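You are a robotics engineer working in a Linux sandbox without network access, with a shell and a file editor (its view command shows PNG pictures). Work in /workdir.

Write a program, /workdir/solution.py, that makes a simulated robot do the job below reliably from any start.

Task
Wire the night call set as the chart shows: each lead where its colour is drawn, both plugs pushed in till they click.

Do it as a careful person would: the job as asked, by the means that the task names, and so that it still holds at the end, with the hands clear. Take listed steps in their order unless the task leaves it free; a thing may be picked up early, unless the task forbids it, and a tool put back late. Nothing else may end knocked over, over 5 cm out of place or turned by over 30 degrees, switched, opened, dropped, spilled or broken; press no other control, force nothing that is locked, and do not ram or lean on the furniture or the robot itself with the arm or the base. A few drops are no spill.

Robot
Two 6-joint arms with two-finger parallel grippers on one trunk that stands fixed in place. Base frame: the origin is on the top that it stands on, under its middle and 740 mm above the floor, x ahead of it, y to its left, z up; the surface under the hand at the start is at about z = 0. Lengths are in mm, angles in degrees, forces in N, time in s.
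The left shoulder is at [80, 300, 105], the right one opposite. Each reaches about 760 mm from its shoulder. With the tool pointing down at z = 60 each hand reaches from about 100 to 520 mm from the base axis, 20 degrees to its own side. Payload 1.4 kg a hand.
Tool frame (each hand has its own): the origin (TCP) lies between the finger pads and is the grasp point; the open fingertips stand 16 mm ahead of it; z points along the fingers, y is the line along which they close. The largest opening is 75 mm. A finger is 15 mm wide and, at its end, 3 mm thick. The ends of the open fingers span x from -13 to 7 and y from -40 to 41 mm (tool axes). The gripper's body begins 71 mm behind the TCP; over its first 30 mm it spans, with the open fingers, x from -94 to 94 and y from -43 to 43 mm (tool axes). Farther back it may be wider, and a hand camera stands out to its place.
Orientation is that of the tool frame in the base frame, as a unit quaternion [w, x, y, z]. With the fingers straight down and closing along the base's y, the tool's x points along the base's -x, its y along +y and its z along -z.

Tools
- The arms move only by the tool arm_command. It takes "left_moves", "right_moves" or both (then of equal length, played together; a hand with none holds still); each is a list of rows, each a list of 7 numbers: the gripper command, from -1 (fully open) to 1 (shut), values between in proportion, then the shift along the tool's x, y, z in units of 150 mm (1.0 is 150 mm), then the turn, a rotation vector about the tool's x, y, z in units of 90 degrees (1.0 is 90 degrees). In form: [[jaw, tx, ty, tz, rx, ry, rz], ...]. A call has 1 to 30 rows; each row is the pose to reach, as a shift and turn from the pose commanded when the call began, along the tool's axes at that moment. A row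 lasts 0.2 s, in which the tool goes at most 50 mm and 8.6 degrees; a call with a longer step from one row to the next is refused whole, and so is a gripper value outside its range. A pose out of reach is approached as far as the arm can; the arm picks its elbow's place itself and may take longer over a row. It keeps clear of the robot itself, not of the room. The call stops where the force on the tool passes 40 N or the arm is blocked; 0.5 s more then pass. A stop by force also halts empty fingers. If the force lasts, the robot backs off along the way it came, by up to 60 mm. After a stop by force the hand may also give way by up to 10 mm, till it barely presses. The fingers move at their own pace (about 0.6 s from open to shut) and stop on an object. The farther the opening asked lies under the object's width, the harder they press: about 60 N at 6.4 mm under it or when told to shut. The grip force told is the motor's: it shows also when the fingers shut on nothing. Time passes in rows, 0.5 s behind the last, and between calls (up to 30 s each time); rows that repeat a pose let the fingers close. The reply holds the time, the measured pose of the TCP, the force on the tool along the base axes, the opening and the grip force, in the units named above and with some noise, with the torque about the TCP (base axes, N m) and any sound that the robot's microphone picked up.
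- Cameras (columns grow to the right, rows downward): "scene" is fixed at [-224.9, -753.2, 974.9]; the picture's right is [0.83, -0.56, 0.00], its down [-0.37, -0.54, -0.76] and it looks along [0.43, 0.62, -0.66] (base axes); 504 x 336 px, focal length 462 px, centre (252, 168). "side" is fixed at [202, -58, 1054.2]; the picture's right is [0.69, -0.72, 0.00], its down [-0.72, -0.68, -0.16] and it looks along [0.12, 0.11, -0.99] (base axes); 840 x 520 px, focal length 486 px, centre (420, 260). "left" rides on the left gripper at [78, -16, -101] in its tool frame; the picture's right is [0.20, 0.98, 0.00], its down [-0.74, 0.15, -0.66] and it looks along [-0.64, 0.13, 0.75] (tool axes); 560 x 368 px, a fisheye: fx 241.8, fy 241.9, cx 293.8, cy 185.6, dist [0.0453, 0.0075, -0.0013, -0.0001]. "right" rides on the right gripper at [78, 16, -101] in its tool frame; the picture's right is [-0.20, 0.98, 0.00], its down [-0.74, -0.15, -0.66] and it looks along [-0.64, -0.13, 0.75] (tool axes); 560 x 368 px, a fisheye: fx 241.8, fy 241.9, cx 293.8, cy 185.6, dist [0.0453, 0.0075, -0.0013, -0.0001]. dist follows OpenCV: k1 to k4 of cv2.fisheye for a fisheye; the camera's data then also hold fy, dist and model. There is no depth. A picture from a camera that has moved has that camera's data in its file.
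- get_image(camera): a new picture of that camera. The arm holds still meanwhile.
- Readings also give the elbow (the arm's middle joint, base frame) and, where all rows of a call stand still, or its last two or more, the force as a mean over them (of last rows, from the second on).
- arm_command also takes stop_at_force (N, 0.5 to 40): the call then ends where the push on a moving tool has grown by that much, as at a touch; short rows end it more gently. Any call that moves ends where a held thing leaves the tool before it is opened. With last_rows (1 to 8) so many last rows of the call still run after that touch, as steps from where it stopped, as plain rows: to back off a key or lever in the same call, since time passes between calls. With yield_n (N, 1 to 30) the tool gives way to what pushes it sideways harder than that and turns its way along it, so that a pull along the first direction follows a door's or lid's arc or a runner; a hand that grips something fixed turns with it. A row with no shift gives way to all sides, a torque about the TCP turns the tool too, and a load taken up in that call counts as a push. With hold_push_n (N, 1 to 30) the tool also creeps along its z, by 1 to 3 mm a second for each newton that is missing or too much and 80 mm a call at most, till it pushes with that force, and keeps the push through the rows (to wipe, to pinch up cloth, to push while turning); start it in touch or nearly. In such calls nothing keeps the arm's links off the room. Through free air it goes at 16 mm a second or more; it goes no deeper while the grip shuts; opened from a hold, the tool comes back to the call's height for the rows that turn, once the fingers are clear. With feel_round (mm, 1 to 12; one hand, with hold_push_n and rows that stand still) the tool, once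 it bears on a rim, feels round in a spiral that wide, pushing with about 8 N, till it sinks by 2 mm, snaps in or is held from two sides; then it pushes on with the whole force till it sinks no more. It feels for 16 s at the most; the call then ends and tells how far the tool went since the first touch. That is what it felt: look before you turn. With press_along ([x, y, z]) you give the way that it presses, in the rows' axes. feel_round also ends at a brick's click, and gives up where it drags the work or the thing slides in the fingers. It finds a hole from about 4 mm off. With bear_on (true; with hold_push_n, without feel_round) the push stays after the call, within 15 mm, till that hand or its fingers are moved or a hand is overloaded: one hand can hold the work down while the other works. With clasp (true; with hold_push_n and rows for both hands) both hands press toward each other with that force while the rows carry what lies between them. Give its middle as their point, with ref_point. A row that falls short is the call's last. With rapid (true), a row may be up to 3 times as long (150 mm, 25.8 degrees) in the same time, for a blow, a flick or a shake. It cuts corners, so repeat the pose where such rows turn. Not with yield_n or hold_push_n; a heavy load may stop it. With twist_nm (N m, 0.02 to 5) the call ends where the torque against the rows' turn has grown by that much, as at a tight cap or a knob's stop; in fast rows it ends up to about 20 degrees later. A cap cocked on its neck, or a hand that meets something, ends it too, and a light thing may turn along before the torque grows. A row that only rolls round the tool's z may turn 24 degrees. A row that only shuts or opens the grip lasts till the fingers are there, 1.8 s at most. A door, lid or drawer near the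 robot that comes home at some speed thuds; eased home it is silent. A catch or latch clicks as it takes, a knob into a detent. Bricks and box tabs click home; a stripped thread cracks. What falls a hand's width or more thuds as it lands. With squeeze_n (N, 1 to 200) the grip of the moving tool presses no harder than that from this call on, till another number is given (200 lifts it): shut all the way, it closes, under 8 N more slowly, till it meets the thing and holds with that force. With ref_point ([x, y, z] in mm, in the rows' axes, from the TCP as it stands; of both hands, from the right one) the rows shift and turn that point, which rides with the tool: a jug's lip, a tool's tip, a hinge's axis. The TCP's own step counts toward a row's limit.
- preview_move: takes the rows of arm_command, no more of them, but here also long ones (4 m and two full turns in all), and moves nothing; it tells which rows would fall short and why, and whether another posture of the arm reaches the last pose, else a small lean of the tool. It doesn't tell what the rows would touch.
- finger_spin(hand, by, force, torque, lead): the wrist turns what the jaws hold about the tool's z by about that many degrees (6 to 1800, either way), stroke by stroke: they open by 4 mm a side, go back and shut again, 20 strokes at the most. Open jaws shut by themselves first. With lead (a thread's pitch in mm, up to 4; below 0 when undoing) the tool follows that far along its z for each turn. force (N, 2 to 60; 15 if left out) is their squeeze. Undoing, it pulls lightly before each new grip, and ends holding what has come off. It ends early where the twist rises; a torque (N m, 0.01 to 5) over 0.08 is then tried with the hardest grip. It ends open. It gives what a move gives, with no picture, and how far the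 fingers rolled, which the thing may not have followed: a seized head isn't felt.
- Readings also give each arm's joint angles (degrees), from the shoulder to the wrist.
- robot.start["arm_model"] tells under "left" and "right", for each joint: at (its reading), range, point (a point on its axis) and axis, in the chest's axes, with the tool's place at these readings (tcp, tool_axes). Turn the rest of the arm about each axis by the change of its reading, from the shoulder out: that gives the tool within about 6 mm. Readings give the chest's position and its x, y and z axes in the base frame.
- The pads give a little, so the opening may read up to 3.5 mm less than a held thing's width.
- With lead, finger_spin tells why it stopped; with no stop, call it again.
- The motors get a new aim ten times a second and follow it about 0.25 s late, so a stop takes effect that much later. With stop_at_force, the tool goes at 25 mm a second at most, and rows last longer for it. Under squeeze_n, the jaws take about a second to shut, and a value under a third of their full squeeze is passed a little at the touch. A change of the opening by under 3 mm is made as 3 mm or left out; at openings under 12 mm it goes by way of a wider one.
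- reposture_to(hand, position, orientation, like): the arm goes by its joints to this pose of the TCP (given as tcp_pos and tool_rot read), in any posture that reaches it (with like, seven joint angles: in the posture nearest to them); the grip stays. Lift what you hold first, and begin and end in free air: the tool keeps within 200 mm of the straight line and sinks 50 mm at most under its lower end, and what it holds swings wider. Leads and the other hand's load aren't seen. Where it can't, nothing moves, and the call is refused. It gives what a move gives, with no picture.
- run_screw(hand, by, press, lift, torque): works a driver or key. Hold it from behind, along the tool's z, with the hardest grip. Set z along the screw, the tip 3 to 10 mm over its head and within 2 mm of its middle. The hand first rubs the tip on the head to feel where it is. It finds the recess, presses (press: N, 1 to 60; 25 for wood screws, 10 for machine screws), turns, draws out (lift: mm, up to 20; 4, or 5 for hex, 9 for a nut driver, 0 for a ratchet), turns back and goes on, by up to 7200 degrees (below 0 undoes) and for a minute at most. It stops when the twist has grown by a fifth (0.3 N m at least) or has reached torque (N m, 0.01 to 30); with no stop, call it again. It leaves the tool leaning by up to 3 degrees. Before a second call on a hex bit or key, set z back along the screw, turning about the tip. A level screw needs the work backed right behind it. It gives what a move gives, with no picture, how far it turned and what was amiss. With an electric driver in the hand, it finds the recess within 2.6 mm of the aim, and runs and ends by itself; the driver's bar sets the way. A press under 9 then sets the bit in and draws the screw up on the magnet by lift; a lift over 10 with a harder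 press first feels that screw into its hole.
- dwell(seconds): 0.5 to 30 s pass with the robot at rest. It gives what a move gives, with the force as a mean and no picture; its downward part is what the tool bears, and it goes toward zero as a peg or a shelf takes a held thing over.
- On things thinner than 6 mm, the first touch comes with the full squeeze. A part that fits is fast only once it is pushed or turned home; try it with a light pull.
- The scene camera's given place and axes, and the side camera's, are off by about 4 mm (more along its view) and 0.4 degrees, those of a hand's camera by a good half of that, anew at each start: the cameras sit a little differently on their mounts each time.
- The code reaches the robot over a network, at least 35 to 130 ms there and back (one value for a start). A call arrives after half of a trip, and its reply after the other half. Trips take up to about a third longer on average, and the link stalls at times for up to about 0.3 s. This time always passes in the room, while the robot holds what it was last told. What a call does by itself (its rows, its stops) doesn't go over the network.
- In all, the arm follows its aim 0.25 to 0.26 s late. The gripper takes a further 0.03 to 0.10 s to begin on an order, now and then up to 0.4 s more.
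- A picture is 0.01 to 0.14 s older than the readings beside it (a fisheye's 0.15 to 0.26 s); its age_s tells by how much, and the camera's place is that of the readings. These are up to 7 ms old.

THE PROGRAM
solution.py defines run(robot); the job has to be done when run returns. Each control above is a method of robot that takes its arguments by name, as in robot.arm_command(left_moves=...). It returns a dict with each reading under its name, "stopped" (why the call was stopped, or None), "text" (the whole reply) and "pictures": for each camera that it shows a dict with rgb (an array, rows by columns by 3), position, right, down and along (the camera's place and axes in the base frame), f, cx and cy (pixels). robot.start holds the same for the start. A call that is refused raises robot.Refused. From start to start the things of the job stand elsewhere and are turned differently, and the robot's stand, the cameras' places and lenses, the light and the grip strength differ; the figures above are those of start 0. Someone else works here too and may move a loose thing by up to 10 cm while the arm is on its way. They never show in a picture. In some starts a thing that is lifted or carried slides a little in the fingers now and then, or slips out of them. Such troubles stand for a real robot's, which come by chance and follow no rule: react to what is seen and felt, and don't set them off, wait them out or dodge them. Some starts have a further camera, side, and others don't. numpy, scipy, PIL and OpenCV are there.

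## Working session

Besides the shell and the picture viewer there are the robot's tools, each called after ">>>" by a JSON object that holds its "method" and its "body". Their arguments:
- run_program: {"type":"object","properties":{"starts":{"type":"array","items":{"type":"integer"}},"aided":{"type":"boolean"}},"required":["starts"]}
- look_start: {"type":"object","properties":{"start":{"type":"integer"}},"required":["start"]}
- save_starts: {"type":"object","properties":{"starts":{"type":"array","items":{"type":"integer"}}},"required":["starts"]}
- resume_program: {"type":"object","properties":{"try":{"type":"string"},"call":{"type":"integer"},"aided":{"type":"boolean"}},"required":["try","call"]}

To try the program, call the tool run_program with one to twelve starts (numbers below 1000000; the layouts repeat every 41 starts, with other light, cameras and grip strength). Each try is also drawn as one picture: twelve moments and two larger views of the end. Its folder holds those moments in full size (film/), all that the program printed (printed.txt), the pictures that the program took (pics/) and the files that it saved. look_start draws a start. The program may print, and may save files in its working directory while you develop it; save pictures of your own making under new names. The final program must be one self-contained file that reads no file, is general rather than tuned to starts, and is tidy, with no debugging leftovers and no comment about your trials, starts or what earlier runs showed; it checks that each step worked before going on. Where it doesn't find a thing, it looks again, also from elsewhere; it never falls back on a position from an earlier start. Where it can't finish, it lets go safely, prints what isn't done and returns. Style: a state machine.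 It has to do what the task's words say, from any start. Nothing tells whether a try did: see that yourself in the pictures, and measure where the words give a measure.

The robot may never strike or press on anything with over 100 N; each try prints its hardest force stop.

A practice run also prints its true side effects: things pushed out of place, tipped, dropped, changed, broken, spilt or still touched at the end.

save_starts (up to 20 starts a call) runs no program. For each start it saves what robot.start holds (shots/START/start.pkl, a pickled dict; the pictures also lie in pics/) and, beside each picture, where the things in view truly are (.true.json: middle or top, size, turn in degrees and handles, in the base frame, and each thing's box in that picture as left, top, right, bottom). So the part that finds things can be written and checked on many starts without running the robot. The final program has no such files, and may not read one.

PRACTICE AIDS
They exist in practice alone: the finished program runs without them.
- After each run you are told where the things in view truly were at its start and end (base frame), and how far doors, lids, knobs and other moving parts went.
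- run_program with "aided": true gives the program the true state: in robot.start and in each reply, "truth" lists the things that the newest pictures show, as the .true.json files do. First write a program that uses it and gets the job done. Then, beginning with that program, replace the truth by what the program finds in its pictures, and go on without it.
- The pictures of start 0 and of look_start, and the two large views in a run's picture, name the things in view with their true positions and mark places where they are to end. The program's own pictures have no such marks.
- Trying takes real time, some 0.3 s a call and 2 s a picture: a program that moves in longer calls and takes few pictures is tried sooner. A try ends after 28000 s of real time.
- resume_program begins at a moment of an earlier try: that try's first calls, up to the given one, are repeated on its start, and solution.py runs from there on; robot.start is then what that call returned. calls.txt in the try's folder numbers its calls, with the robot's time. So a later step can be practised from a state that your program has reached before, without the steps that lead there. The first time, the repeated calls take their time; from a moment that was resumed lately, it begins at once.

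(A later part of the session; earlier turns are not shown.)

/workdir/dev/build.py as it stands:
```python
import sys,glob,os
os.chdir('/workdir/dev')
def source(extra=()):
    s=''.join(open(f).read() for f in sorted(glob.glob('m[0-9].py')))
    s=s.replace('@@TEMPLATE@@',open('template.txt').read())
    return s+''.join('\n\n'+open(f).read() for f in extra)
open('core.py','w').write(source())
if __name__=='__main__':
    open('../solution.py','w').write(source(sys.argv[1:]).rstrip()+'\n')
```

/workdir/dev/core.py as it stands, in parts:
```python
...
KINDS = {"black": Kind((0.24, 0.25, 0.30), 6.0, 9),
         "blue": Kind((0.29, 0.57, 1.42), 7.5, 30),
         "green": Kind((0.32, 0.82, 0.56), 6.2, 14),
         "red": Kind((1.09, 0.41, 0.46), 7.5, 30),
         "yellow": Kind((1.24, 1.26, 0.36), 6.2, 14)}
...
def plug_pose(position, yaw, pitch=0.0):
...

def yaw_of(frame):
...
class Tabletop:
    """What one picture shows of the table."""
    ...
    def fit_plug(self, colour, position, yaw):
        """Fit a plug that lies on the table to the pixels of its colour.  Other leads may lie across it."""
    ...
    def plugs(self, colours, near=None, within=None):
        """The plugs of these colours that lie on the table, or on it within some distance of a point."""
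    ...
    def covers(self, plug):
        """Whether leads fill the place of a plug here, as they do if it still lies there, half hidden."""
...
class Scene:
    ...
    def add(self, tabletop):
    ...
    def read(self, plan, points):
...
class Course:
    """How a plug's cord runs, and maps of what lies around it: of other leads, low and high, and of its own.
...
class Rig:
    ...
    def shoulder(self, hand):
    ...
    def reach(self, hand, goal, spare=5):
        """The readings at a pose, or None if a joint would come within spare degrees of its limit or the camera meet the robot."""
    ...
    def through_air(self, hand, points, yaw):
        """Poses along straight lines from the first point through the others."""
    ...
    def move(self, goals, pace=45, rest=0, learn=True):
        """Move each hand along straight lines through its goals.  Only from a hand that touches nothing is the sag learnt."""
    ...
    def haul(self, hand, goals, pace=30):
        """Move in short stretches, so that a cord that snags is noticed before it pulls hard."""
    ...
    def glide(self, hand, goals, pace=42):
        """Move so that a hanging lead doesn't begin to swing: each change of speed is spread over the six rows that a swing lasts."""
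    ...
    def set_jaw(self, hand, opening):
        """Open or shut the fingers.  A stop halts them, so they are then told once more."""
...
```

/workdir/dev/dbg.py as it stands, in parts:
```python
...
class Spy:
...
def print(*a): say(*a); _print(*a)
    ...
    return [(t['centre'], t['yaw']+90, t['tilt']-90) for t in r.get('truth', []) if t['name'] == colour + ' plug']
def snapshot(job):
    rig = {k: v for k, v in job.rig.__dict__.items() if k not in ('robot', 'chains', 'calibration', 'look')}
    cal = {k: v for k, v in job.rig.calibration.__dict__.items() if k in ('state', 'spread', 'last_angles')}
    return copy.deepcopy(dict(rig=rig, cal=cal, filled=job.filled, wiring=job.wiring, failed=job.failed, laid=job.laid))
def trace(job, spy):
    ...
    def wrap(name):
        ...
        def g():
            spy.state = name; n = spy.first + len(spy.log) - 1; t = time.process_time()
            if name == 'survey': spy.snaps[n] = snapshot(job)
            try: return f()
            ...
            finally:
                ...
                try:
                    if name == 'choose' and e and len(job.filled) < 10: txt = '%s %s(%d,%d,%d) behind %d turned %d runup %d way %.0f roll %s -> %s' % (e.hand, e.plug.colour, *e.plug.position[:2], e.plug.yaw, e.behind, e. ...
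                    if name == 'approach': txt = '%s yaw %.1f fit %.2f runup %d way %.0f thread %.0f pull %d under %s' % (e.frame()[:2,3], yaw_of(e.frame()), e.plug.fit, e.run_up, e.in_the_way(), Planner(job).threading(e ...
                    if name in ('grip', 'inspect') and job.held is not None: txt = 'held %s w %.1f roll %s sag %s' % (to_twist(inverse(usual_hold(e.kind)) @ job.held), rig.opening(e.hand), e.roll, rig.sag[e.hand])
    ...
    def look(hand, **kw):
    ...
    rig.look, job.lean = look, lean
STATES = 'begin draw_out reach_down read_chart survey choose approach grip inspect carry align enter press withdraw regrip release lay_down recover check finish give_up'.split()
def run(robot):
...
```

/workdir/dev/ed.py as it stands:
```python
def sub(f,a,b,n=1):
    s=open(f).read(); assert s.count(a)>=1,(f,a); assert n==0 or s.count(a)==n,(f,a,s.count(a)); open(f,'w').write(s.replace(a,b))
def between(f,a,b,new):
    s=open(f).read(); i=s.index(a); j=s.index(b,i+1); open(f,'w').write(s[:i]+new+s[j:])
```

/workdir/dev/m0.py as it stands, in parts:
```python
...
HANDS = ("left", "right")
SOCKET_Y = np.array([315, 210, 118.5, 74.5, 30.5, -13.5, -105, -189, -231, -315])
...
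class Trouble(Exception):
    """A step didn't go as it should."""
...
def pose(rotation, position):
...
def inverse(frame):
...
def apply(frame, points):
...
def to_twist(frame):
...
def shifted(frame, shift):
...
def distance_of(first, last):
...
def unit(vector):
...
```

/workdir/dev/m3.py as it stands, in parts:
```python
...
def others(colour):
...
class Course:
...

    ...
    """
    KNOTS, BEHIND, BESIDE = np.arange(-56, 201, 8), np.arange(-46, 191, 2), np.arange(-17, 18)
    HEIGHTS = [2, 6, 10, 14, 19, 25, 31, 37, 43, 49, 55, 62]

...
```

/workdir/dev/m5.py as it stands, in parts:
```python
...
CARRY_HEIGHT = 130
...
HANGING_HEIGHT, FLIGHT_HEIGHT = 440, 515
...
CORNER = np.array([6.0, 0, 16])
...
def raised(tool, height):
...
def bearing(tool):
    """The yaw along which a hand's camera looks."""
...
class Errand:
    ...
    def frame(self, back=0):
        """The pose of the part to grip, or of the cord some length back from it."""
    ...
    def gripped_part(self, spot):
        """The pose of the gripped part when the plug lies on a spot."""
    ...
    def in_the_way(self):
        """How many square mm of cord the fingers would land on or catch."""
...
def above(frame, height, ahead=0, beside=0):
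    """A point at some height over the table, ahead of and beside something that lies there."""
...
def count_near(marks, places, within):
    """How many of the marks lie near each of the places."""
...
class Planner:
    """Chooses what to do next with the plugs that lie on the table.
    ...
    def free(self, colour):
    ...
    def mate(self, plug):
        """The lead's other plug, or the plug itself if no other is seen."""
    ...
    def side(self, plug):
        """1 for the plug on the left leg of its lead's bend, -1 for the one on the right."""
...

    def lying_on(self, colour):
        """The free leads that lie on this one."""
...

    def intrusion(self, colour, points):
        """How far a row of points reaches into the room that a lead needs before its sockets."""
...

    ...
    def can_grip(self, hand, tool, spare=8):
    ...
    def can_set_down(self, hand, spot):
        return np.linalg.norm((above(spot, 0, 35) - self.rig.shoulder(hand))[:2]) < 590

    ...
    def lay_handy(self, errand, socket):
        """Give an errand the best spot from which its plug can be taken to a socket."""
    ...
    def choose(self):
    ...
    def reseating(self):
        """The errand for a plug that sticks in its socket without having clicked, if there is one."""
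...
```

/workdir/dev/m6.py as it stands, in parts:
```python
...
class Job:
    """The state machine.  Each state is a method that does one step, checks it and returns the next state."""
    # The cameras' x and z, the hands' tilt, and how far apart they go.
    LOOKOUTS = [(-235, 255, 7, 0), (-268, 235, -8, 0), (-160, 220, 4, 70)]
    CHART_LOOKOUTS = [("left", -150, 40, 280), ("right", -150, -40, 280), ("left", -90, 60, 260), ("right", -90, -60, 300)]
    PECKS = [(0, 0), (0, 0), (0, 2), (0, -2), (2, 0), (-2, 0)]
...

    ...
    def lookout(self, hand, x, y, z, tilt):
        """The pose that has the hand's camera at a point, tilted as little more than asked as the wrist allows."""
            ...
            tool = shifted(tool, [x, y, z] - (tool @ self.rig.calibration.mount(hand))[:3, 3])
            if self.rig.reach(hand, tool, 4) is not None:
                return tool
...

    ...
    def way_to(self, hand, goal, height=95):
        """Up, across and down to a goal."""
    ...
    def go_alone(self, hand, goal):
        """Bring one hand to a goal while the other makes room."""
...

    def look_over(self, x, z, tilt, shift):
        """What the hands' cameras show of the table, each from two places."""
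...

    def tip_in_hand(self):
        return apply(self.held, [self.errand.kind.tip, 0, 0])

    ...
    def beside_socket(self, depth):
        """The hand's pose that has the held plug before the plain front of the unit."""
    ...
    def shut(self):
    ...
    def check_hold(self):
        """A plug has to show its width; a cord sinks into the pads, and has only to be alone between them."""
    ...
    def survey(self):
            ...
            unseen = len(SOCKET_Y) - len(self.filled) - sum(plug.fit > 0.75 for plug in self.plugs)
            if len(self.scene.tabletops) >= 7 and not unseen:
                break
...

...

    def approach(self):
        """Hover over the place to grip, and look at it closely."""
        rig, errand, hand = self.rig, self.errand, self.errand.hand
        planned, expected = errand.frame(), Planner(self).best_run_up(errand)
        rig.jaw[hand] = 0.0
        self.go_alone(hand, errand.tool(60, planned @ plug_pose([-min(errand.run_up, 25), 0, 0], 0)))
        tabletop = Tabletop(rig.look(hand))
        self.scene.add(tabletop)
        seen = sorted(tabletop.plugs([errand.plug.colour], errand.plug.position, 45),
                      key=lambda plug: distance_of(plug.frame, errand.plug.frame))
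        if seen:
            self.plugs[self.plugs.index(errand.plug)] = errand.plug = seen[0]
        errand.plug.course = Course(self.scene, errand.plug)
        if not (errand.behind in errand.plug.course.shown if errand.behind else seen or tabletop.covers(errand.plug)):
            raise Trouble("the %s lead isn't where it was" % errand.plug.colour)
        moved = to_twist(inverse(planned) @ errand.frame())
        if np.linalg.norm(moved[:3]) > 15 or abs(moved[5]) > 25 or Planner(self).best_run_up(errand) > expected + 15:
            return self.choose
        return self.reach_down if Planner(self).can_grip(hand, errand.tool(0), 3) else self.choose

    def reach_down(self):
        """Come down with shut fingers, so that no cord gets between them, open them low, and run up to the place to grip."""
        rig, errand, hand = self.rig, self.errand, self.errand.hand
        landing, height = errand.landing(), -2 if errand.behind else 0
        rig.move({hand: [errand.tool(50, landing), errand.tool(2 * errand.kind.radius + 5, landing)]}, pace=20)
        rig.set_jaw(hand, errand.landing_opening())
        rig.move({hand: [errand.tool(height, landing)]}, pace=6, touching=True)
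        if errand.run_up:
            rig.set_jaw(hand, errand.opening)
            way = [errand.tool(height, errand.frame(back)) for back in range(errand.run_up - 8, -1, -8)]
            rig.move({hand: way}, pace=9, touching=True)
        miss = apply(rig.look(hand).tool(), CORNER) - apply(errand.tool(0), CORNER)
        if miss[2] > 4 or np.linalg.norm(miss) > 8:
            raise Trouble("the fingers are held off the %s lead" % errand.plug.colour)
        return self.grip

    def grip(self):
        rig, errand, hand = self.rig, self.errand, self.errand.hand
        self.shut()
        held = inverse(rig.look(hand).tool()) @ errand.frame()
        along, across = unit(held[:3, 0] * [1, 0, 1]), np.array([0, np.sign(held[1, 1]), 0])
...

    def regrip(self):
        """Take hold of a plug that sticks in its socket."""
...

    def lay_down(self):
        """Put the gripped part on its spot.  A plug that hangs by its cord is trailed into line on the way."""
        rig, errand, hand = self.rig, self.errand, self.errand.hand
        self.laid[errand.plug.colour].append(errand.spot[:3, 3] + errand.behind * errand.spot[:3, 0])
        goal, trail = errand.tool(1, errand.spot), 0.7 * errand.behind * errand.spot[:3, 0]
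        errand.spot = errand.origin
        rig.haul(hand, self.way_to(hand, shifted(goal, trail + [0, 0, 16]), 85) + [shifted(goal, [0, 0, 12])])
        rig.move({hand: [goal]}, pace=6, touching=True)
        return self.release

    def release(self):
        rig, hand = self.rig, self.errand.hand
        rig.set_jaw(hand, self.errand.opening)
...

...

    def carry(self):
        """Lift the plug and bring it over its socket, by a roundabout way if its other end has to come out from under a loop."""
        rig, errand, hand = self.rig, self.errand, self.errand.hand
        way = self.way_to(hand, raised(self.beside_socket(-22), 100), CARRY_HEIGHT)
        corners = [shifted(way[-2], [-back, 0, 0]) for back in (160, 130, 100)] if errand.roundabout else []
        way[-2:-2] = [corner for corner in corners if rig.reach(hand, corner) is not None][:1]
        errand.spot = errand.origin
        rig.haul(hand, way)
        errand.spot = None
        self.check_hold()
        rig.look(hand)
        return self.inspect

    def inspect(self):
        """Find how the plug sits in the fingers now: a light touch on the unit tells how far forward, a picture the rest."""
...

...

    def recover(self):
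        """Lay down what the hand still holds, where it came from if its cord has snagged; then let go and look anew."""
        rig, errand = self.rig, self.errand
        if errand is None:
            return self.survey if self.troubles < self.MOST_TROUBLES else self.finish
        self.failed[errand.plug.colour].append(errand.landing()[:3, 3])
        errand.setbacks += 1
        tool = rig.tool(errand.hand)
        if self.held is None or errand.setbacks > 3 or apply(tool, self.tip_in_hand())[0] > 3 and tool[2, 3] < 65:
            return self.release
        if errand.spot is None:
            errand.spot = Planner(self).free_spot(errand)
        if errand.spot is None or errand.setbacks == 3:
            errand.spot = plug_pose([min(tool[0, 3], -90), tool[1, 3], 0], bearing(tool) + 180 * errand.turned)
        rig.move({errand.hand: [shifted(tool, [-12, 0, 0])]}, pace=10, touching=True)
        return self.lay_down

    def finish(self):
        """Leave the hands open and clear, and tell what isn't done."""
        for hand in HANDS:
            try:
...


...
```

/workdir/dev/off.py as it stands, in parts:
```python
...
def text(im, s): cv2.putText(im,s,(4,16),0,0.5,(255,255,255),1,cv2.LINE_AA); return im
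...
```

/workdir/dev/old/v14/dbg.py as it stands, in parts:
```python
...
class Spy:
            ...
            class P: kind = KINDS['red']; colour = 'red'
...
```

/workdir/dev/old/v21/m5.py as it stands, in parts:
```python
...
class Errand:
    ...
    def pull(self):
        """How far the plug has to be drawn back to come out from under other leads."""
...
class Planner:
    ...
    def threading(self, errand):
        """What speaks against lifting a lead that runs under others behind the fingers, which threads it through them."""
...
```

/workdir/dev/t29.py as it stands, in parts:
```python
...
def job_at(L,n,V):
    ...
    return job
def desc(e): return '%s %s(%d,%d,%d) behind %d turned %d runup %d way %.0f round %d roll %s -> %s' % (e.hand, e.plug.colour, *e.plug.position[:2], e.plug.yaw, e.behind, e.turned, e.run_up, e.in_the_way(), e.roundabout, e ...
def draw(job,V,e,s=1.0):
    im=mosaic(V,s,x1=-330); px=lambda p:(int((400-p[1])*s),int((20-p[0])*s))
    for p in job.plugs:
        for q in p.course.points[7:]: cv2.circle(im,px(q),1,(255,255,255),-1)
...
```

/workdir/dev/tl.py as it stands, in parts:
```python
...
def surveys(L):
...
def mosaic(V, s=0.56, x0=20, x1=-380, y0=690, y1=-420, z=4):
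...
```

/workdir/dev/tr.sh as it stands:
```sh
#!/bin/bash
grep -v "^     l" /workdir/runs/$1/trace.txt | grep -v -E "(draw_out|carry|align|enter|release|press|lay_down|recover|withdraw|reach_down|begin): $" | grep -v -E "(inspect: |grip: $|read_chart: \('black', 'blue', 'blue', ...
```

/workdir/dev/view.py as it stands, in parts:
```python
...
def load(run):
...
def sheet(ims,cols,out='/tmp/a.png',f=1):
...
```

```bash
cd /workdir/dev; sed -i 's/touching=True/learn=False/g' m6.py; python3 - <<'E'
from ed import *
sub('m5.py','[:2]) < 590','[:2]) < 600')
sub('m6.py','''    # The cameras' x and z, the hands' tilt, and how far apart they go.
    LOOKOUTS = [(-235, 255, 7, 0), (-268, 235, -8, 0), (-160, 220, 4, 70)]
''','''    # The cameras' x and z, the hands' tilt, and the cameras' ys (of the left one; the right one's are opposite).
    LOOKOUTS = [(-235, 255, 7, (480, 290, 95)), (-268, 235, -8, (290, 95)), (-160, 220, 4, (540, 360, 40))]
''')
between('m6.py','    def look_over(','    def tip_in_hand','''    def look_over(self, x, z, tilt, ys):
        """What the hands' cameras show of the table from a row of places.  The hands go side by side, well apart."""
        rig, tabletops = self.rig, []
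        middle = (rig.shoulder("left")[1] + rig.shoulder("right")[1]) / 2
        stops = [(max(left, middle + 40), min(-right, middle - 40)) for left, right in zip(ys, ys[::-1])]
        for stop in stops if rig.tool("left")[1, 3] + rig.tool("right")[1, 3] > 0 else stops[::-1]:
            rig.move({hand: self.way_to(hand, self.lookout(hand, x, y, z, tilt)) for hand, y in zip(HANDS, stop)}, rest=1)
            for hand in HANDS:
                view = rig.look(hand, search=hand in self.unlocated)
                self.unlocated -= {hand} if view.marks else set()
                tabletops += [] if hand in self.unlocated else [Tabletop(view)]
        return tabletops

''')
sub('m6.py','if len(self.scene.tabletops) >= 7 and not unseen','if len(self.scene.tabletops) >= 8 and not unseen')
sub('m6.py','if self.rig.reach(hand, tool, 4) is not None','if self.rig.reach(hand, tool, 5) is not None')
between('m6.py','    def approach(self):','    def regrip(self):','''    def approach(self):
        """Hover over the place to grip, and look at it closely."""
        rig, errand, hand, plug = self.rig, self.errand, self.errand.hand, self.errand.plug
        planned, expected = errand.frame(), errand.in_the_way()
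        rig.jaw[hand] = 0.0
        self.go_alone(hand, errand.tool(60))
        tabletop = Tabletop(rig.look(hand))
        self.scene.add(tabletop)
        seen = tabletop.fit_plug(plug.colour, plug.position, plug.yaw) or min(
            tabletop.plugs([plug.colour], plug.position, 45), key=lambda other: distance_of(other.frame, plug.frame), default=None)
        if seen:
            self.plugs[self.plugs.index(plug)] = errand.plug = seen
        errand.plug.course = Course(self.scene, errand.plug)
        if not (errand.behind in errand.plug.course.shown if errand.behind else seen or tabletop.covers(plug)):
            raise Trouble("the %s lead isn't where it was" % plug.colour)
        moved = to_twist(inverse(planned) @ errand.frame())
        if np.linalg.norm(moved[:3]) > 15 or abs(moved[5]) > 25 or errand.in_the_way() > expected + 15:
            return self.choose
        return self.reach_down if Planner(self).can_grip(hand, errand.tool(0), 3) else self.choose

    def reach_down(self):
        """Come down with shut fingers, so that no cord gets between them, and open them low."""
        rig, errand, hand = self.rig, self.errand, self.errand.hand
        rig.move({hand: [errand.tool(50), errand.tool(2 * errand.kind.radius + 5)]}, pace=20)
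        rig.set_jaw(hand, errand.opening)
        rig.move({hand: [errand.tool(-2 if errand.behind else 0)]}, pace=6, learn=False)
        miss = apply(rig.look(hand).tool(), CORNER) - apply(errand.tool(0), CORNER)
        if miss[2] > 4 or np.linalg.norm(miss) > 8:
            raise Trouble("the fingers are held off the %s lead" % errand.plug.colour)
        return self.grip

    def grip(self):
        rig, errand, hand = self.rig, self.errand, self.errand.hand
        self.shut()
        held = inverse(rig.look(hand).tool()) @ errand.frame()
        along, across = unit(held[:3, 0] * [1, 0, 1]), np.array([0, np.sign(held[1, 1]), 0])
        self.held = pose(np.stack([along, across, np.cross(along, across)], axis=1), held[:3, 3] * [1, 0, 1])
        errand.origin = errand.plug.frame
        return self.lift

    def lift(self):
        """Peel the lead off the table along its cord, so that it sweeps nothing along; a free one till it hangs."""
        rig, errand, hand = self.rig, self.errand, self.errand.hand
        tool, other = raised(rig.tool(hand), 50), Planner(self).mate(errand.plug).course
        points = [tool[:3, 3], above(errand.frame(40), CARRY_HEIGHT)]
        if errand.other_spot is not None:
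            near, far = errand.frame(100), other.frame(100)
            points += [above(near, 220), above((near + far) / 2, 300), above(other.frame(20), 400), above(other.frame(-25), FLIGHT_HEIGHT)]
        rig.haul(hand, [tool] + rig.through_air(hand, points, bearing(tool)))
        self.check_hold()
        if errand.other_spot is not None:
            return self.set_down
        return self.lay_down if errand.socket is None else self.carry

    def set_down(self):
        """Carry the hanging lead over all the others, and let its lower plug tip over backward onto its spot."""
        rig, errand, hand, spot = self.rig, self.errand, self.errand.hand, self.errand.other_spot
        goal = [0, SOCKET_Y[errand.socket], 0] if errand.spot is None else errand.spot[:3, 3]
        beside, height, yaw = apply(inverse(spot), goal)[1], HANGING_HEIGHT - errand.behind, yaw_of(spot)
        rig.glide(hand, rig.through_air(hand, [rig.tool(hand)[:3, 3], above(spot, FLIGHT_HEIGHT, 35)], yaw))
        self.check_hold()
        points = [above(spot, share * height, ahead, part * beside)
                  for share, ahead, part in ((1, 35, 0), (0.82, -20, 0), (0.64, -90, 0.25), (0.43, -105, 0.65))]
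        rig.glide(hand, rig.through_air(hand, [rig.tool(hand)[:3, 3], *points], yaw), pace=30)
        errand.other_spot = None
        return self.lay_down if errand.socket is None else self.carry

''')
between('m6.py','    def lay_down(self):','    def release(self):','''    def lay_down(self):
        """Put the plug on its spot.  One that hangs by its cord is trailed into line on the way."""
        rig, errand, hand = self.rig, self.errand, self.errand.hand
        self.laid[errand.plug.colour].append(errand.spot[:3, 3])
        part, errand.spot = errand.gripped_part(errand.spot), errand.origin
        goal, ahead = errand.tool(1, part), 0.7 * errand.behind
        points = [rig.tool(hand)[:3, 3], above(part, 100, ahead - 45)]
        rig.haul(hand, rig.through_air(hand, points, bearing(goal)) + [shifted(goal, ahead * part[:3, 0] + [0, 0, 16]), shifted(goal, [0, 0, 12])])
        rig.move({hand: [goal]}, pace=6, learn=False)
        return self.release

''')
between('m6.py','    def carry(self):','    def inspect(self):','''    def carry(self):
        """Bring the plug over its socket."""
        rig, hand = self.rig, self.errand.hand
        goal = raised(self.beside_socket(-22), 100)
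        way = rig.through_air(hand, [rig.tool(hand)[:3, 3], raised(goal, CARRY_HEIGHT)[:3, 3]], bearing(goal))
        rig.haul(hand, way[:-1] + [raised(goal, CARRY_HEIGHT), goal])
        self.check_hold()
        rig.look(hand)
        return self.inspect

''')
between('m6.py','    def recover(self):','    def finish(self):','''    def recover(self):
        """Lay down what the hand still holds, near its socket or else where it came from; then let go and look anew."""
        rig, errand = self.rig, self.errand
        if errand is None:
            return self.survey if self.troubles < self.MOST_TROUBLES else self.finish
        self.failed[errand.plug.colour].append(errand.frame()[:3, 3])
        errand.setbacks += 1
        tool = rig.tool(errand.hand)
        if self.held is None or errand.setbacks > 3 or apply(tool, self.tip_in_hand())[0] > 3 and tool[2, 3] < 65:
            return self.release
        if errand.other_spot is not None:
            errand.spot = errand.origin
        elif errand.spot is None:
            Planner(self).lay_handy(errand, errand.socket)
        if errand.spot is None or errand.setbacks == 3:
            errand.spot = plug_pose([min(tool[0, 3], -90), tool[1, 3], 0], bearing(tool) + 180 * errand.turned)
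        rig.move({errand.hand: [shifted(tool, [-12, 0, 0])]}, pace=10, learn=False)
        return self.lay_down

''')
sub('dbg.py',"'%s %s(%d,%d,%d) behind %d turned %d runup %d way %.0f roll %s -> %s' % (e.hand, e.plug.colour, *e.plug.position[:2], e.plug.yaw, e.behind, e.turned, e.run_up, e.in_the_way(), str(e.roll) + \" thread %.0f round %d\" % (Planner(job).threading(e), e.roundabout), e.socket if e.spot is None else (e.spot[:2,3], round(yaw_of(e.spot))))","desc(e)")
sub('dbg.py',"runup %d way %.0f thread %.0f pull %d under %s' % (e.frame()[:2,3], yaw_of(e.frame()), e.plug.fit, e.run_up, e.in_the_way(), Planner(job).threading(e), e.pull(),","way %.0f under %s' % (e.frame()[:2,3], yaw_of(e.frame()), e.plug.fit, e.in_the_way(),")
sub('dbg.py',"def snapshot(job):","""def desc(e):
    at = lambda f: '' if f is None else '(%d,%d,%d)' % (*f[:2, 3], round(yaw_of(f)))
    return '%s %s%s behind %d turned %d way %.0f -> %s other %s' % (e.hand, e.plug.colour, at(e.plug.frame), e.behind, e.turned, e.in_the_way(), at(e.spot) or 'SOCKET %d' % e.socket, at(e.other_spot))
def snapshot(job):""")
sub('dbg.py',"'begin draw_out ","'begin lift set_down ")
sub('tr.sh','(draw_out|carry','(lift|set_down|carry')
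sub('tr.sh','approach: .*runup 0 way 0 thread 0 pull 0 under','approach: .*way 0 under')
s=open('t29.py').read()
i=s.index('def desc(e)'); j=s.index('def draw(')
s=s[:i]+'''def desc(e):
    at = lambda f: '' if f is None else '(%d,%d,%d)' % (*f[:2, 3], round(yaw_of(f)))
    return '%s %s%s behind %d turned %d way %.0f -> %s other %s' % (e.hand, e.plug.colour, at(e.plug.frame), e.behind, e.turned, e.in_the_way(), at(e.spot) or 'SOCKET %d' % e.socket, at(e.other_spot))
'''+s[j:]
i=s.index('def draw(')
s=s[:i]+'''def draw(job,V,e,s=0.8):
    im=mosaic(V,s,x1=-350,y1=-600); px=lambda p:(int((690-p[1])*s),int((20-p[0])*s))
    for p in job.plugs:
        for q in p.course.points[7:]: cv2.circle(im,px(q),1,(255,255,255),-1)
        for c,u in p.course.under.items():
            for b in u: cv2.circle(im,px(p.course.frame(b)[:3,3]),2,(255,0,255),-1)
    if e:
        cv2.circle(im,px(e.frame()[:3,3]),10,(255,255,255),1)
        for f,c in ((e.spot,(255,255,0)),(e.other_spot,(255,128,0))):
            if f is not None: cv2.arrowedLine(im,px(apply(f,[-30,0,0])),px(apply(f,[20,0,0])),c,2)
    return im
if __name__=='__main__':
    ims=[]
    for arg in sys.argv[1:]:
      run,*sel=arg.split(','); L=load(run); S=surveys(L)
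      for n,V in S.items():
        if not V or (sel and str(n) not in sel): continue
        t=time.process_time(); job=job_at(L,n,V)
        if len(job.filled)==10: continue
        t1=time.process_time(); P=Planner(job)
        e=P.reseating(); print(run,'#',n,sorted(job.filled),' '.join('%s%s(%d,%d,%d)' % (p.colour[:3], ' LR'[P.side(p)], *p.position[:2], p.yaw) for p in job.plugs), 'RESEAT' if e else '')
        print('    ',{c:P.lying_on(c) for c in KINDS if P.lying_on(c)})
        e=P.choose(); print('    %.1f+%.1fs'%(t1-t,time.process_time()-t1), e and desc(e))
        ims.append(text(draw(job,V,e),run+' #%d'%n))
      del L,S
    sheet(ims,2)
'''
open('t29.py','w').write(s)
E
python3 t29.py 021_start16,2 021_start13,2 021_start8,2 021_start2,2 021_start5,2 021_start17,2 022_start0,2,112
```

```text
021_start16 # 2 [] blaR(-61,-111,23) blaL(-88,-48,24) bluL(-197,-100,20) bluR(-169,-157,18) greL(-69,215,15) greR(-50,150,16) redL(-152,147,25) redR(-122,85,25) yelL(-146,-217,-23) yelR(-175,-280,-20) 
     {'black': {'blue'}, 'blue': {'yellow', 'black'}, 'red': {'green'}, 'yellow': {'blue'}}
    4.9+2.6s left green(-50,150,16) behind 0 turned 0 way 0 -> (-112,431,12) other (-127,498,12)
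021_start13 # 2 [] blaL(-88,71,33) blaR(-51,13,32) bluL(-167,-136,27) bluR(-135,-196,28) greL(-125,351,22) greR(-99,289,22) redR(-130,143,-15) redL(-118,214,-13) yelR(-177,-290,37) yelL(-235,-223,49) 
     {'blue': {'yellow', 'black'}, 'green': {'red'}}
    5.0+2.5s left red(-118,214,-14) behind 0 turned 0 way 0 -> (-127,498,12) other (-112,431,12)
021_start8 # 2 [] blaR(-69,-68,0) blaL(-67,0,-2) bluR(-177,-136,-6) bluL(-170,-67,-5) greR(-63,319,-16) greL(-44,384,-16) redR(-91,107,8) redL(-103,174,7) yelL(-77,-125,15) yelR(-59,-191,15) 
     {'black': {'blue'}}
    4.8+2.2s left red(-103,174,8) behind 0 turned 0 way 0 -> (-131,571,20) other (-108,508,20)
021_start2 # 2 [] blaL(-83,45,-2) blaR(-86,-23,-2) bluL(-120,-127,30) bluR(-86,-187,30) greR(-137,289,-25) greL(-108,350,-24) redR(-130,122,1) redL(-132,190,2) yelR(-173,-301,13) yelL(-190,-233,13) 
     {'yellow': {'blue'}}
    4.8+2.4s left red(-132,190,2) behind 0 turned 0 way 0 -> (-131,571,20) other (-108,508,20)
021_start5 # 2 [] blaL(-58,28,11) blaR(-44,-37,11) bluL(-88,-108,10) bluR(-76,-175,10) greL(-172,281,-12) greR(-186,215,-12) redR(-140,129,-33) redL(-102,186,-33) yelL(-95,-271,31) yelR(-59,-329,30) 
     {'red': {'green', 'black'}}
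    4.8+2.8s left black(-58,28,11) behind 0 turned 0 way 1 -> (-90,34,0) other (-90,-34,0)
021_start17 # 2 [] blaL(-62,-59,3) blaR(-52,-126,6) bluL(-171,-92,-13) bluR(-191,-162,-16) greL(-57,264,-15) greR(-74,199,-15) redL(-128,144,10) redR(-117,77,10) yelR(-117,-289,-29) yelL(-83,-229,-29) 
     {'black': {'blue'}}
    5.9+3.8s right red(-128,144,10) behind 0 turned 0 way 0 -> (-86,-371,-6) other (-93,-438,-6)
022_start0 # 2 [] blaL(-95,11,22) blaR(-69,-50,22) bluR(-181,-142,-18) bluL(-160,-77,-17) greL(-172,326,9) greR(-161,259,9) redR(-115,124,18) redL(-135,188,18) yelR(-73,-239,4) yelL(-77,-170,2) 
     {}
    6.1+3.0s right red(-115,124,19) behind 0 turned 0 way 0 -> (-90,-379,0) other (-90,-311,0)
022_start0 # 112 [] blaR(-78,543,31) blaL(-70,595,18) bluL(-124,447,6) bluR(-141,381,11) greL(-173,326,8) greR(-162,259,9) redR(-114,123,18) redL(-136,187,18) yelR(-73,-240,2) yelL(-77,-170,3) 
     {}
    6.3+2.9s left red(-114,123,18) behind 0 turned 0 way 0 -> (-90,-94,0) other (-90,-26,0)
```

View /tmp/a.png

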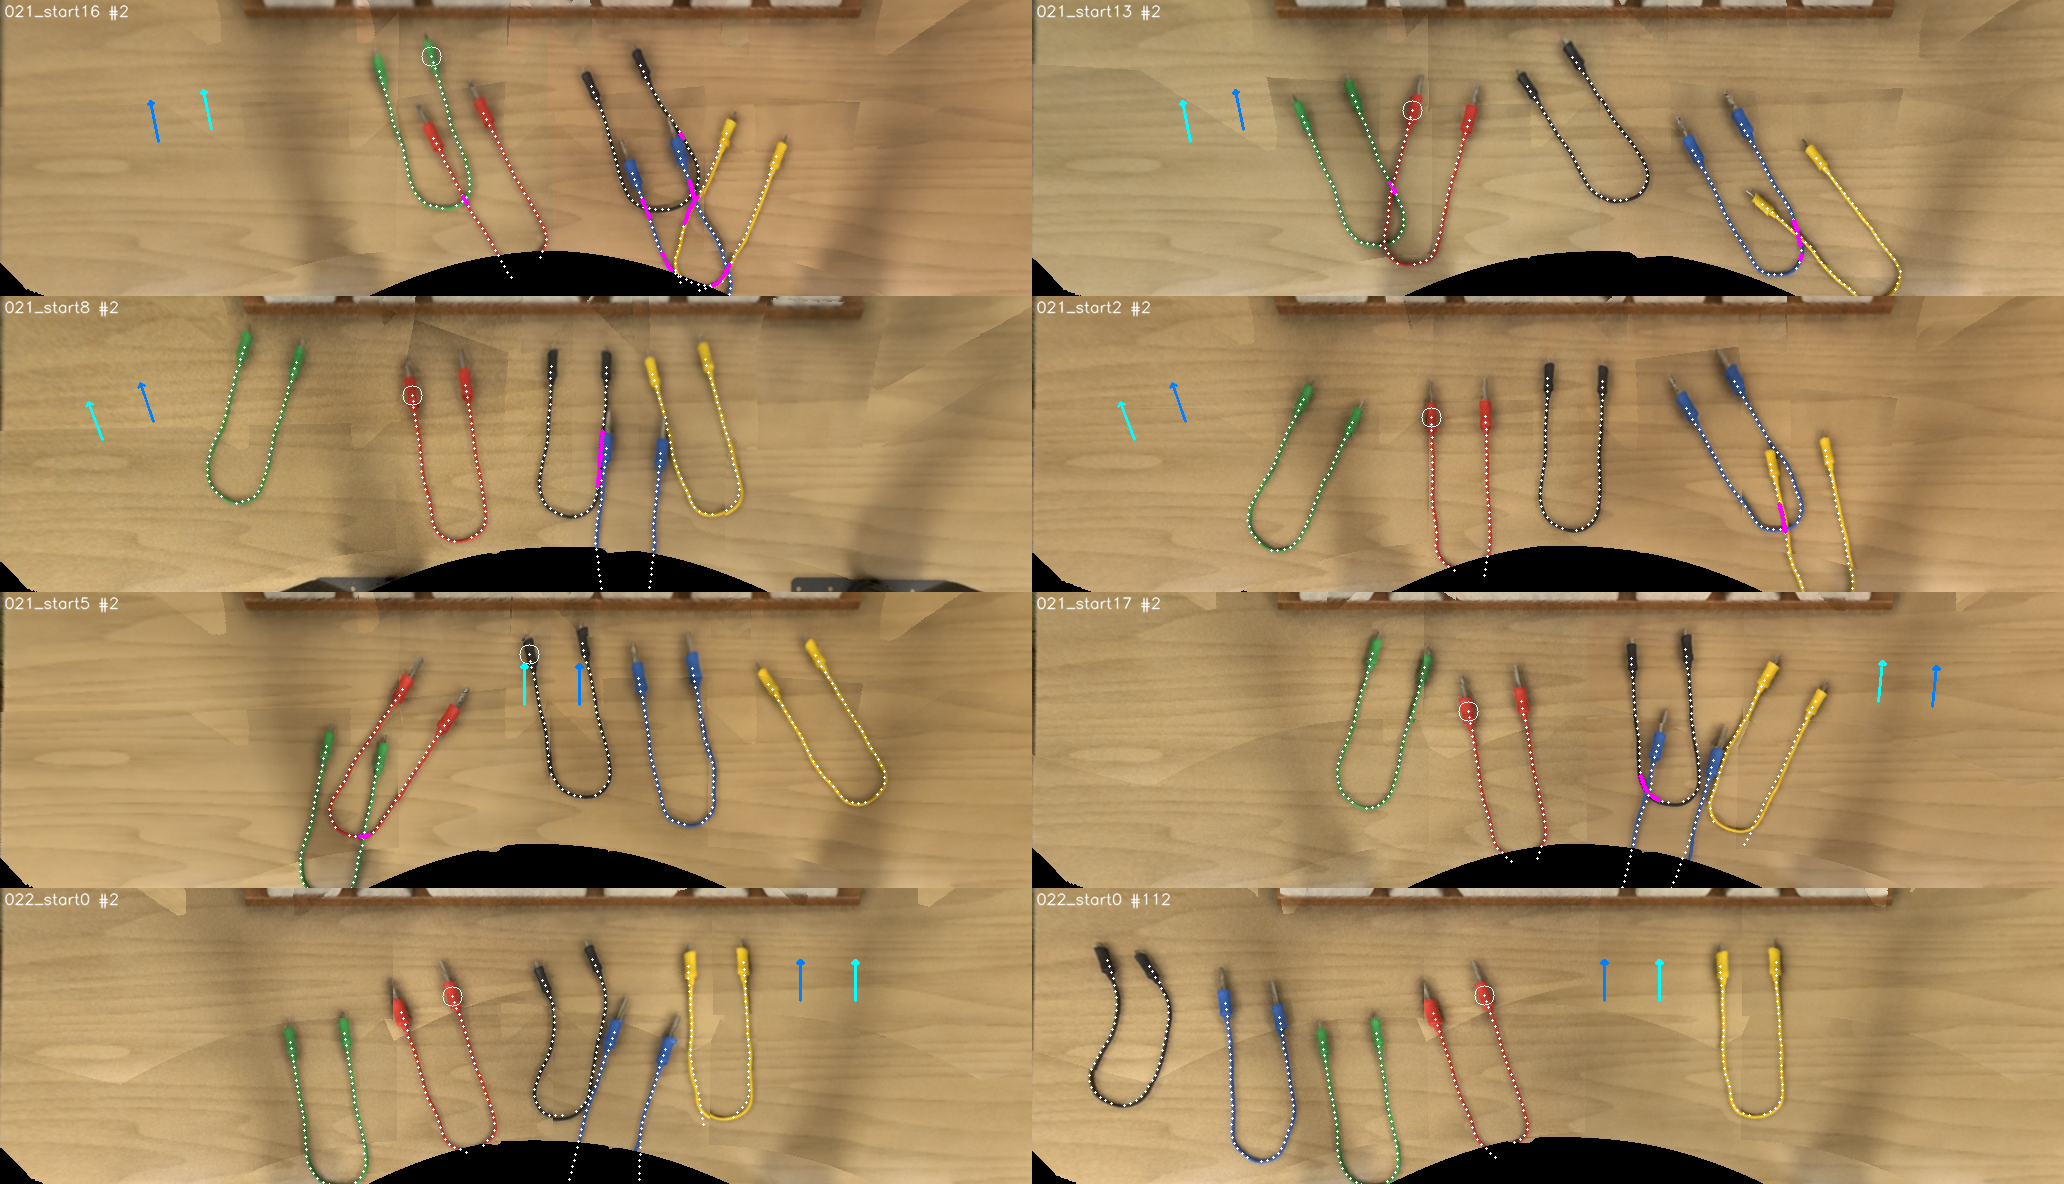

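```bash
cd /workdir/dev; python3 - <<'E'
from ed import *
between('m5.py','    def lying_on(self','    def intrusion(','''    def hidden_by(self, colour, other):
        """At how many places one lead is hidden where another's cord runs."""
        cord = [point for plug in self.plugs if plug.colour == other for point in plug.course.points[Course.KNOTS >= -24]]
        return sum(count_near(cord, plug.course.frame(behind)[:3, 3], 10) > 0
                   for plug in self.plugs if plug.colour == colour for behind in plug.course.under[other])

    def lying_on(self, colour):
        """The free leads that lie on this one."""
        return {other for other in others(colour) if self.free(other) and self.hidden_by(colour, other) > self.hidden_by(other, colour)}

''')
sub('m3.py','np.arange(-56, 201, 8), np.arange(-46, 191, 2)','np.arange(-56, 217, 8), np.arange(-46, 207, 2)')
E
python3 t29.py 021_start16,2 021_start13,2 021_start5,2 021_start17,2 | grep -v "^021"; python3 build.py dbg.py
```

```text
     {'blue': {'black'}, 'red': {'green'}, 'yellow': {'blue'}}
    5.0+2.6s left green(-50,150,16) behind 0 turned 0 way 0 -> (-112,431,12) other (-127,498,12)
     {'blue': {'yellow'}, 'green': {'red'}}
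    5.1+2.6s left red(-118,214,-14) behind 0 turned 0 way 0 -> (-127,498,12) other (-112,431,12)
     {'red': {'green'}}
    5.1+2.4s left green(-172,281,-12) behind 0 turned 0 way 0 -> (-127,498,12) other (-112,431,12)
     {'black': {'blue'}}
    6.3+3.9s right red(-128,144,10) behind 0 turned 0 way 0 -> (-86,-371,-6) other (-93,-438,-6)
```

>>> {"method": "run_program", "body": {"starts": [16,13,8,2,5,17], "aided": true}}

```text
start 16: the program ran to its end; ended at 1182 s after 852 calls; force stops 1, the hardest at 40 N; side effects: none; picture: runs/023_start16/film.png
truly, at the start (base frame, mm): black lead middle [300.0, -75.0, 5.0]; black plug middle [387.0, 1.0, 6.0], turned -66.0 degrees; black plug middle [415.0, -61.0, 6.0], turned -66.0 degrees; blue lead middle [187.0, -122.0, 4.0]; blue plug middle [288.0, -48.0, 8.0], turned -70.0 degrees; blue plug middle [315.0, -105.0, 8.0], turned -72.0 degrees; red lead middle [238.0, 114.0, 3.0]; red plug middle [332.0, 202.0, 8.0], turned -64.0 degrees; red plug middle [363.0, 139.0, 8.0], turned -64.0 degrees; green lead middle [307.0, 200.0, 3.0]; green plug middle [408.0, 266.0, 6.0], turned -74.0 degrees; green plug middle [426.0, 201.0, 6.0], turned -74.0 degrees; yellow lead middle [211.0, -156.0, 2.0]; yellow plug middle [331.0, -170.0, 6.0], turned -113.0 degrees; yellow plug middle [303.0, -231.0, 6.0], turned -110.0 degrees
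truly, at the end (base frame, mm): black lead middle [365.0, 240.0, 25.0]; black plug middle [460.0, 365.0, 42.0], turned -90.0 degrees; black plug middle [460.0, 124.0, 42.0], turned -90.0 degrees; blue lead middle [349.0, 210.0, 22.0]; blue plug middle [470.0, 260.0, 42.0], turned -90.0 degrees; blue plug middle [469.0, 168.0, 42.0], turned -90.0 degrees; red lead middle [350.0, -10.0, 20.0]; red plug middle [470.0, 36.0, 42.0], turned -90.0 degrees; red plug middle [470.0, -55.0, 42.0], turned -90.0 degrees; green lead middle [361.0, -30.0, 25.0]; green plug middle [462.0, 80.0, 42.0], turned -90.0 degrees; green plug middle [462.0, -139.0, 42.0], turned -89.0 degrees; yellow lead middle [350.0, -221.0, 24.0]; yellow plug middle [462.0, -181.0, 42.0], turned -90.0 degrees; yellow plug middle [462.0, -265.0, 42.0], turned -90.0 degrees
trouble in lay_down: stopped in row 3 (left hand): the force on the tool passed its limit at 40 N (the readings are from after the stop); the commanded pose is now the measured one
All five leads are wired as the chart shows.
FILLED [0, 1, 2, 3, 4, 5, 6, 7, 8, 9] troubles 1 rounds 19

start 13: the program ran to its end; ended at 976 s after 725 calls; force stops 0; side effects: none; picture: runs/023_start13/film.png
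truly, at the start (base frame, mm): black lead middle [312.0, 80.0, 2.0]; black plug middle [387.0, 170.0, 6.0], turned -57.0 degrees; black plug middle [425.0, 113.0, 6.0], turned -57.0 degrees; blue lead middle [225.0, -120.0, 3.0]; blue plug middle [317.0, -32.0, 8.0], turned -62.0 degrees; blue plug middle [349.0, -92.0, 8.0], turned -61.0 degrees; red lead middle [241.0, 306.0, 4.0]; red plug middle [366.0, 311.0, 7.0], turned -103.0 degrees; red plug middle [355.0, 240.0, 7.0], turned -105.0 degrees; green lead middle [259.0, 376.0, 2.0]; green plug middle [351.0, 452.0, 6.0], turned -67.0 degrees; green plug middle [378.0, 389.0, 6.0], turned -68.0 degrees; yellow lead middle [185.0, -232.0, 3.0]; yellow plug middle [242.0, -122.0, 7.0], turned -41.0 degrees; yellow plug middle [300.0, -189.0, 6.0], turned -52.0 degrees
truly, at the end (base frame, mm): black lead middle [365.0, 291.0, 27.0]; black plug middle [460.0, 415.0, 42.0], turned -89.0 degrees; black plug middle [460.0, 175.0, 42.0], turned -91.0 degrees; blue lead middle [349.0, 261.0, 22.0]; blue plug middle [469.0, 310.0, 42.0], turned -90.0 degrees; blue plug middle [470.0, 218.0, 42.0], turned -90.0 degrees; red lead middle [350.0, 36.0, 21.0]; red plug middle [470.0, 86.0, 42.0], turned -90.0 degrees; red plug middle [470.0, -5.0, 42.0], turned -90.0 degrees; green lead middle [361.0, 19.0, 26.0]; green plug middle [462.0, 130.0, 42.0], turned -90.0 degrees; green plug middle [462.0, -89.0, 42.0], turned -90.0 degrees; yellow lead middle [350.0, -165.0, 27.0]; yellow plug middle [462.0, -131.0, 42.0], turned -90.0 degrees; yellow plug middle [462.0, -215.0, 42.0], turned -91.0 degrees
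All five leads are wired as the chart shows.
FILLED [0, 1, 2, 3, 4, 5, 6, 7, 8, 9] troubles 0 rounds 16

start 8: the program ran to its end; ended at 848 s after 615 calls; force stops 0; side effects: none; picture: runs/023_start8/film.png
truly, at the start (base frame, mm): black lead middle [245.0, 74.0, 2.0]; black plug middle [358.0, 100.0, 6.0], turned -91.0 degrees; black plug middle [357.0, 32.0, 6.0], turned -91.0 degrees; blue lead middle [140.0, 8.0, 3.0]; blue plug middle [265.0, 30.0, 8.0], turned -96.0 degrees; blue plug middle [259.0, -38.0, 8.0], turned -96.0 degrees; red lead middle [217.0, 224.0, 3.0]; red plug middle [334.0, 276.0, 8.0], turned -81.0 degrees; red plug middle [344.0, 209.0, 8.0], turned -81.0 degrees; green lead middle [263.0, 484.0, 2.0]; green plug middle [383.0, 485.0, 6.0], turned -106.0 degrees; green plug middle [364.0, 419.0, 6.0], turned -106.0 degrees; yellow lead middle [249.0, -89.0, 2.0]; yellow plug middle [351.0, -25.0, 6.0], turned -74.0 degrees; yellow plug middle [369.0, -91.0, 6.0], turned -74.0 degrees
truly, at the end (base frame, mm): black lead middle [321.0, 296.0, 40.0]; black plug middle [409.0, 174.0, 42.0], turned -88.0 degrees; black plug middle [409.0, 415.0, 42.0], turned 89.0 degrees; blue lead middle [300.0, 255.0, 23.0]; blue plug middle [420.0, 310.0, 42.0], turned -90.0 degrees; blue plug middle [420.0, 218.0, 42.0], turned -90.0 degrees; red lead middle [183.0, -158.0, 3.0]; red plug middle [315.0, -166.0, 8.0], turned -98.0 degrees; red plug middle [290.0, -198.0, 8.0], turned -96.0 degrees; green lead middle [194.0, 502.0, 3.0]; green plug middle [286.0, 566.0, 6.0], turned -68.0 degrees; green plug middle [312.0, 529.0, 6.0], turned -66.0 degrees; yellow lead middle [178.0, -250.0, 2.0]; yellow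 plug middle [309.0, -275.0, 6.0], turned -112.0 degrees; yellow plug middle [239.0, -346.0, 6.0], turned -122.0 degrees
trouble in approach: left hand out of reach, approached as far as the arm can: row 7 (row 7: the arm would meet the robot's body; short by 6.0 mm and 7.0 degrees)
trouble in approach: left hand out of reach, approached as far as the arm can: row 7 (row 7: the arm would meet the robot's body; short by 6.0 mm and 7.0 degrees)
trouble in approach: left hand out of reach, approached as far as the arm can: row 7 (row 7: the arm would meet the robot's body; short by 5.0 mm and 5.0 degrees)
trouble in approach: the black lead isn't where it was
trouble in approach: the black lead isn't where it was
trouble in approach: the black lead isn't where it was
trouble in approach: the black lead isn't where it was
trouble in approach: the black lead isn't where it was
trouble in lay_down: the way is out of reach
trouble in lay_down: the way is out of reach
trouble in lay_down: the way is out of reach
Not wired: green, red, yellow
FILLED [0, 1, 2, 3] troubles 11 rounds 27

start 2: the program ran to its end; ended at 816 s after 591 calls; force stops 1, the hardest at 40 N; side effects: none; picture: runs/023_start2/film.png
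truly, at the start (base frame, mm): black lead middle [278.0, 65.0, 2.0]; black plug middle [392.0, 94.0, 6.0], turned -92.0 degrees; black plug middle [389.0, 26.0, 6.0], turned -92.0 degrees; blue lead middle [275.0, -165.0, 4.0]; blue plug middle [364.0, -73.0, 8.0], turned -59.0 degrees; blue plug middle [397.0, -133.0, 8.0], turned -60.0 degrees; red lead middle [231.0, 202.0, 3.0]; red plug middle [353.0, 241.0, 8.0], turned -88.0 degrees; red plug middle [355.0, 172.0, 8.0], turned -88.0 degrees; green lead middle [250.0, 417.0, 2.0]; green plug middle [368.0, 399.0, 6.0], turned -115.0 degrees; green plug middle [339.0, 338.0, 6.0], turned -115.0 degrees; yellow lead middle [184.0, -243.0, 2.0]; yellow plug middle [289.0, -183.0, 6.0], turned -78.0 degrees; yellow plug middle [304.0, -250.0, 6.0], turned -77.0 degrees
truly, at the end (base frame, mm): black lead middle [365.0, 244.0, 27.0]; black plug middle [460.0, 365.0, 43.0], turned -88.0 degrees; black plug middle [459.0, 125.0, 42.0], turned -91.0 degrees; blue lead middle [350.0, 214.0, 20.0]; blue plug middle [470.0, 260.0, 42.0], turned -90.0 degrees; blue plug middle [470.0, 168.0, 42.0], turned -90.0 degrees; red lead middle [350.0, -12.0, 20.0]; red plug middle [470.0, 36.0, 42.0], turned -90.0 degrees; red plug middle [470.0, -55.0, 42.0], turned -90.0 degrees; green lead middle [361.0, -28.0, 26.0]; green plug middle [462.0, 80.0, 42.0], turned -90.0 degrees; green plug middle [462.0, -139.0, 42.0], turned -90.0 degrees; yellow lead middle [349.0, -216.0, 27.0]; yellow plug middle [462.0, -181.0, 42.0], turned -90.0 degrees; yellow plug middle [462.0, -265.0, 42.0], turned -91.0 degrees
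All five leads are wired as the chart shows.
FILLED [0, 1, 2, 3, 4, 5, 6, 7, 8, 9] troubles 0 rounds 13

start 5: the program ran to its end; ended at 825 s after 616 calls; force stops 0; side effects: none; picture: runs/023_start5/film.png
truly, at the start (base frame, mm): black lead middle [314.0, 21.0, 2.0]; black plug middle [417.0, 77.0, 6.0], turned -78.0 degrees; black plug middle [431.0, 11.0, 6.0], turned -78.0 degrees; blue lead middle [282.0, -112.0, 3.0]; blue plug middle [397.0, -57.0, 8.0], turned -80.0 degrees; blue plug middle [409.0, -124.0, 8.0], turned -80.0 degrees; red lead middle [260.0, 269.0, 3.0]; red plug middle [382.0, 231.0, 8.0], turned -123.0 degrees; red plug middle [345.0, 173.0, 8.0], turned -123.0 degrees; green lead middle [185.0, 321.0, 4.0]; green plug middle [305.0, 331.0, 6.0], turned -102.0 degrees; green plug middle [291.0, 264.0, 6.0], turned -102.0 degrees; yellow lead middle [302.0, -308.0, 2.0]; yellow plug middle [383.0, -219.0, 6.0], turned -59.0 degrees; yellow plug middle [418.0, -277.0, 6.0], turned -59.0 degrees
truly, at the end (base frame, mm): black lead middle [365.0, 243.0, 27.0]; black plug middle [460.0, 365.0, 42.0], turned -89.0 degrees; black plug middle [460.0, 124.0, 43.0], turned -90.0 degrees; blue lead middle [350.0, 210.0, 22.0]; blue plug middle [470.0, 260.0, 42.0], turned -90.0 degrees; blue plug middle [470.0, 168.0, 42.0], turned -90.0 degrees; red lead middle [350.0, -9.0, 19.0]; red plug middle [470.0, 36.0, 42.0], turned -90.0 degrees; red plug middle [470.0, -55.0, 42.0], turned -90.0 degrees; green lead middle [361.0, -30.0, 25.0]; green plug middle [462.0, 80.0, 42.0], turned -90.0 degrees; green plug middle [462.0, -139.0, 42.0], turned -90.0 degrees; yellow lead middle [350.0, -216.0,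 26.0]; yellow plug middle [462.0, -181.0, 42.0], turned -90.0 degrees; yellow plug middle [462.0, -265.0, 42.0], turned -91.0 degrees
trouble in reach_down: the fingers are held off the red lead
All five leads are wired as the chart shows.
FILLED [0, 1, 2, 3, 4, 5, 6, 7, 8, 9] troubles 1 rounds 14

start 17: the program ran to its end; ended at 885 s after 650 calls; force stops 0; side effects: none; picture: runs/023_start17/film.png
truly, at the start (base frame, mm): black lead middle [306.0, -105.0, 2.0]; black plug middle [413.0, -60.0, 6.0], turned -86.0 degrees; black plug middle [424.0, -128.0, 6.0], turned -84.0 degrees; blue lead middle [185.0, -99.0, 3.0]; blue plug middle [313.0, -95.0, 8.0], turned -103.0 degrees; blue plug middle [294.0, -166.0, 8.0], turned -106.0 degrees; red lead middle [241.0, 90.0, 3.0]; red plug middle [356.0, 146.0, 8.0], turned -79.0 degrees; red plug middle [369.0, 79.0, 8.0], turned -79.0 degrees; green lead middle [300.0, 261.0, 2.0]; green plug middle [420.0, 264.0, 6.0], turned -105.0 degrees; green plug middle [402.0, 198.0, 6.0], turned -105.0 degrees; yellow lead middle [274.0, -210.0, 2.0]; yellow plug middle [394.0, -232.0, 6.0], turned -119.0 degrees; yellow plug middle [360.0, -292.0, 6.0], turned -119.0 degrees
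truly, at the end (base frame, mm): black lead middle [364.0, 193.0, 26.0]; black plug middle [459.0, 315.0, 42.0], turned -89.0 degrees; black plug middle [459.0, 74.0, 43.0], turned -90.0 degrees; blue lead middle [350.0, 160.0, 22.0]; blue plug middle [470.0, 210.0, 42.0], turned -90.0 degrees; blue plug middle [470.0, 118.0, 42.0], turned -90.0 degrees; red lead middle [357.0, -69.0, 35.0]; red plug middle [470.0, -14.0, 42.0], turned -90.0 degrees; red plug middle [470.0, -105.0, 42.0], turned -90.0 degrees; green lead middle [360.0, -84.0, 42.0]; green plug middle [462.0, 30.0, 42.0], turned -90.0 degrees; green plug middle [462.0, -189.0, 42.0], turned -90.0 degrees; yellow lead middle [350.0, -277.0, 24.0]; yellow plug middle [462.0, -231.0, 42.0], turned -90.0 degrees; yellow plug middle [462.0, -315.0, 42.0], turned -90.0 degrees
All five leads are wired as the chart shows.
FILLED [0, 1, 2, 3, 4, 5, 6, 7, 8, 9] troubles 0 rounds 14
```

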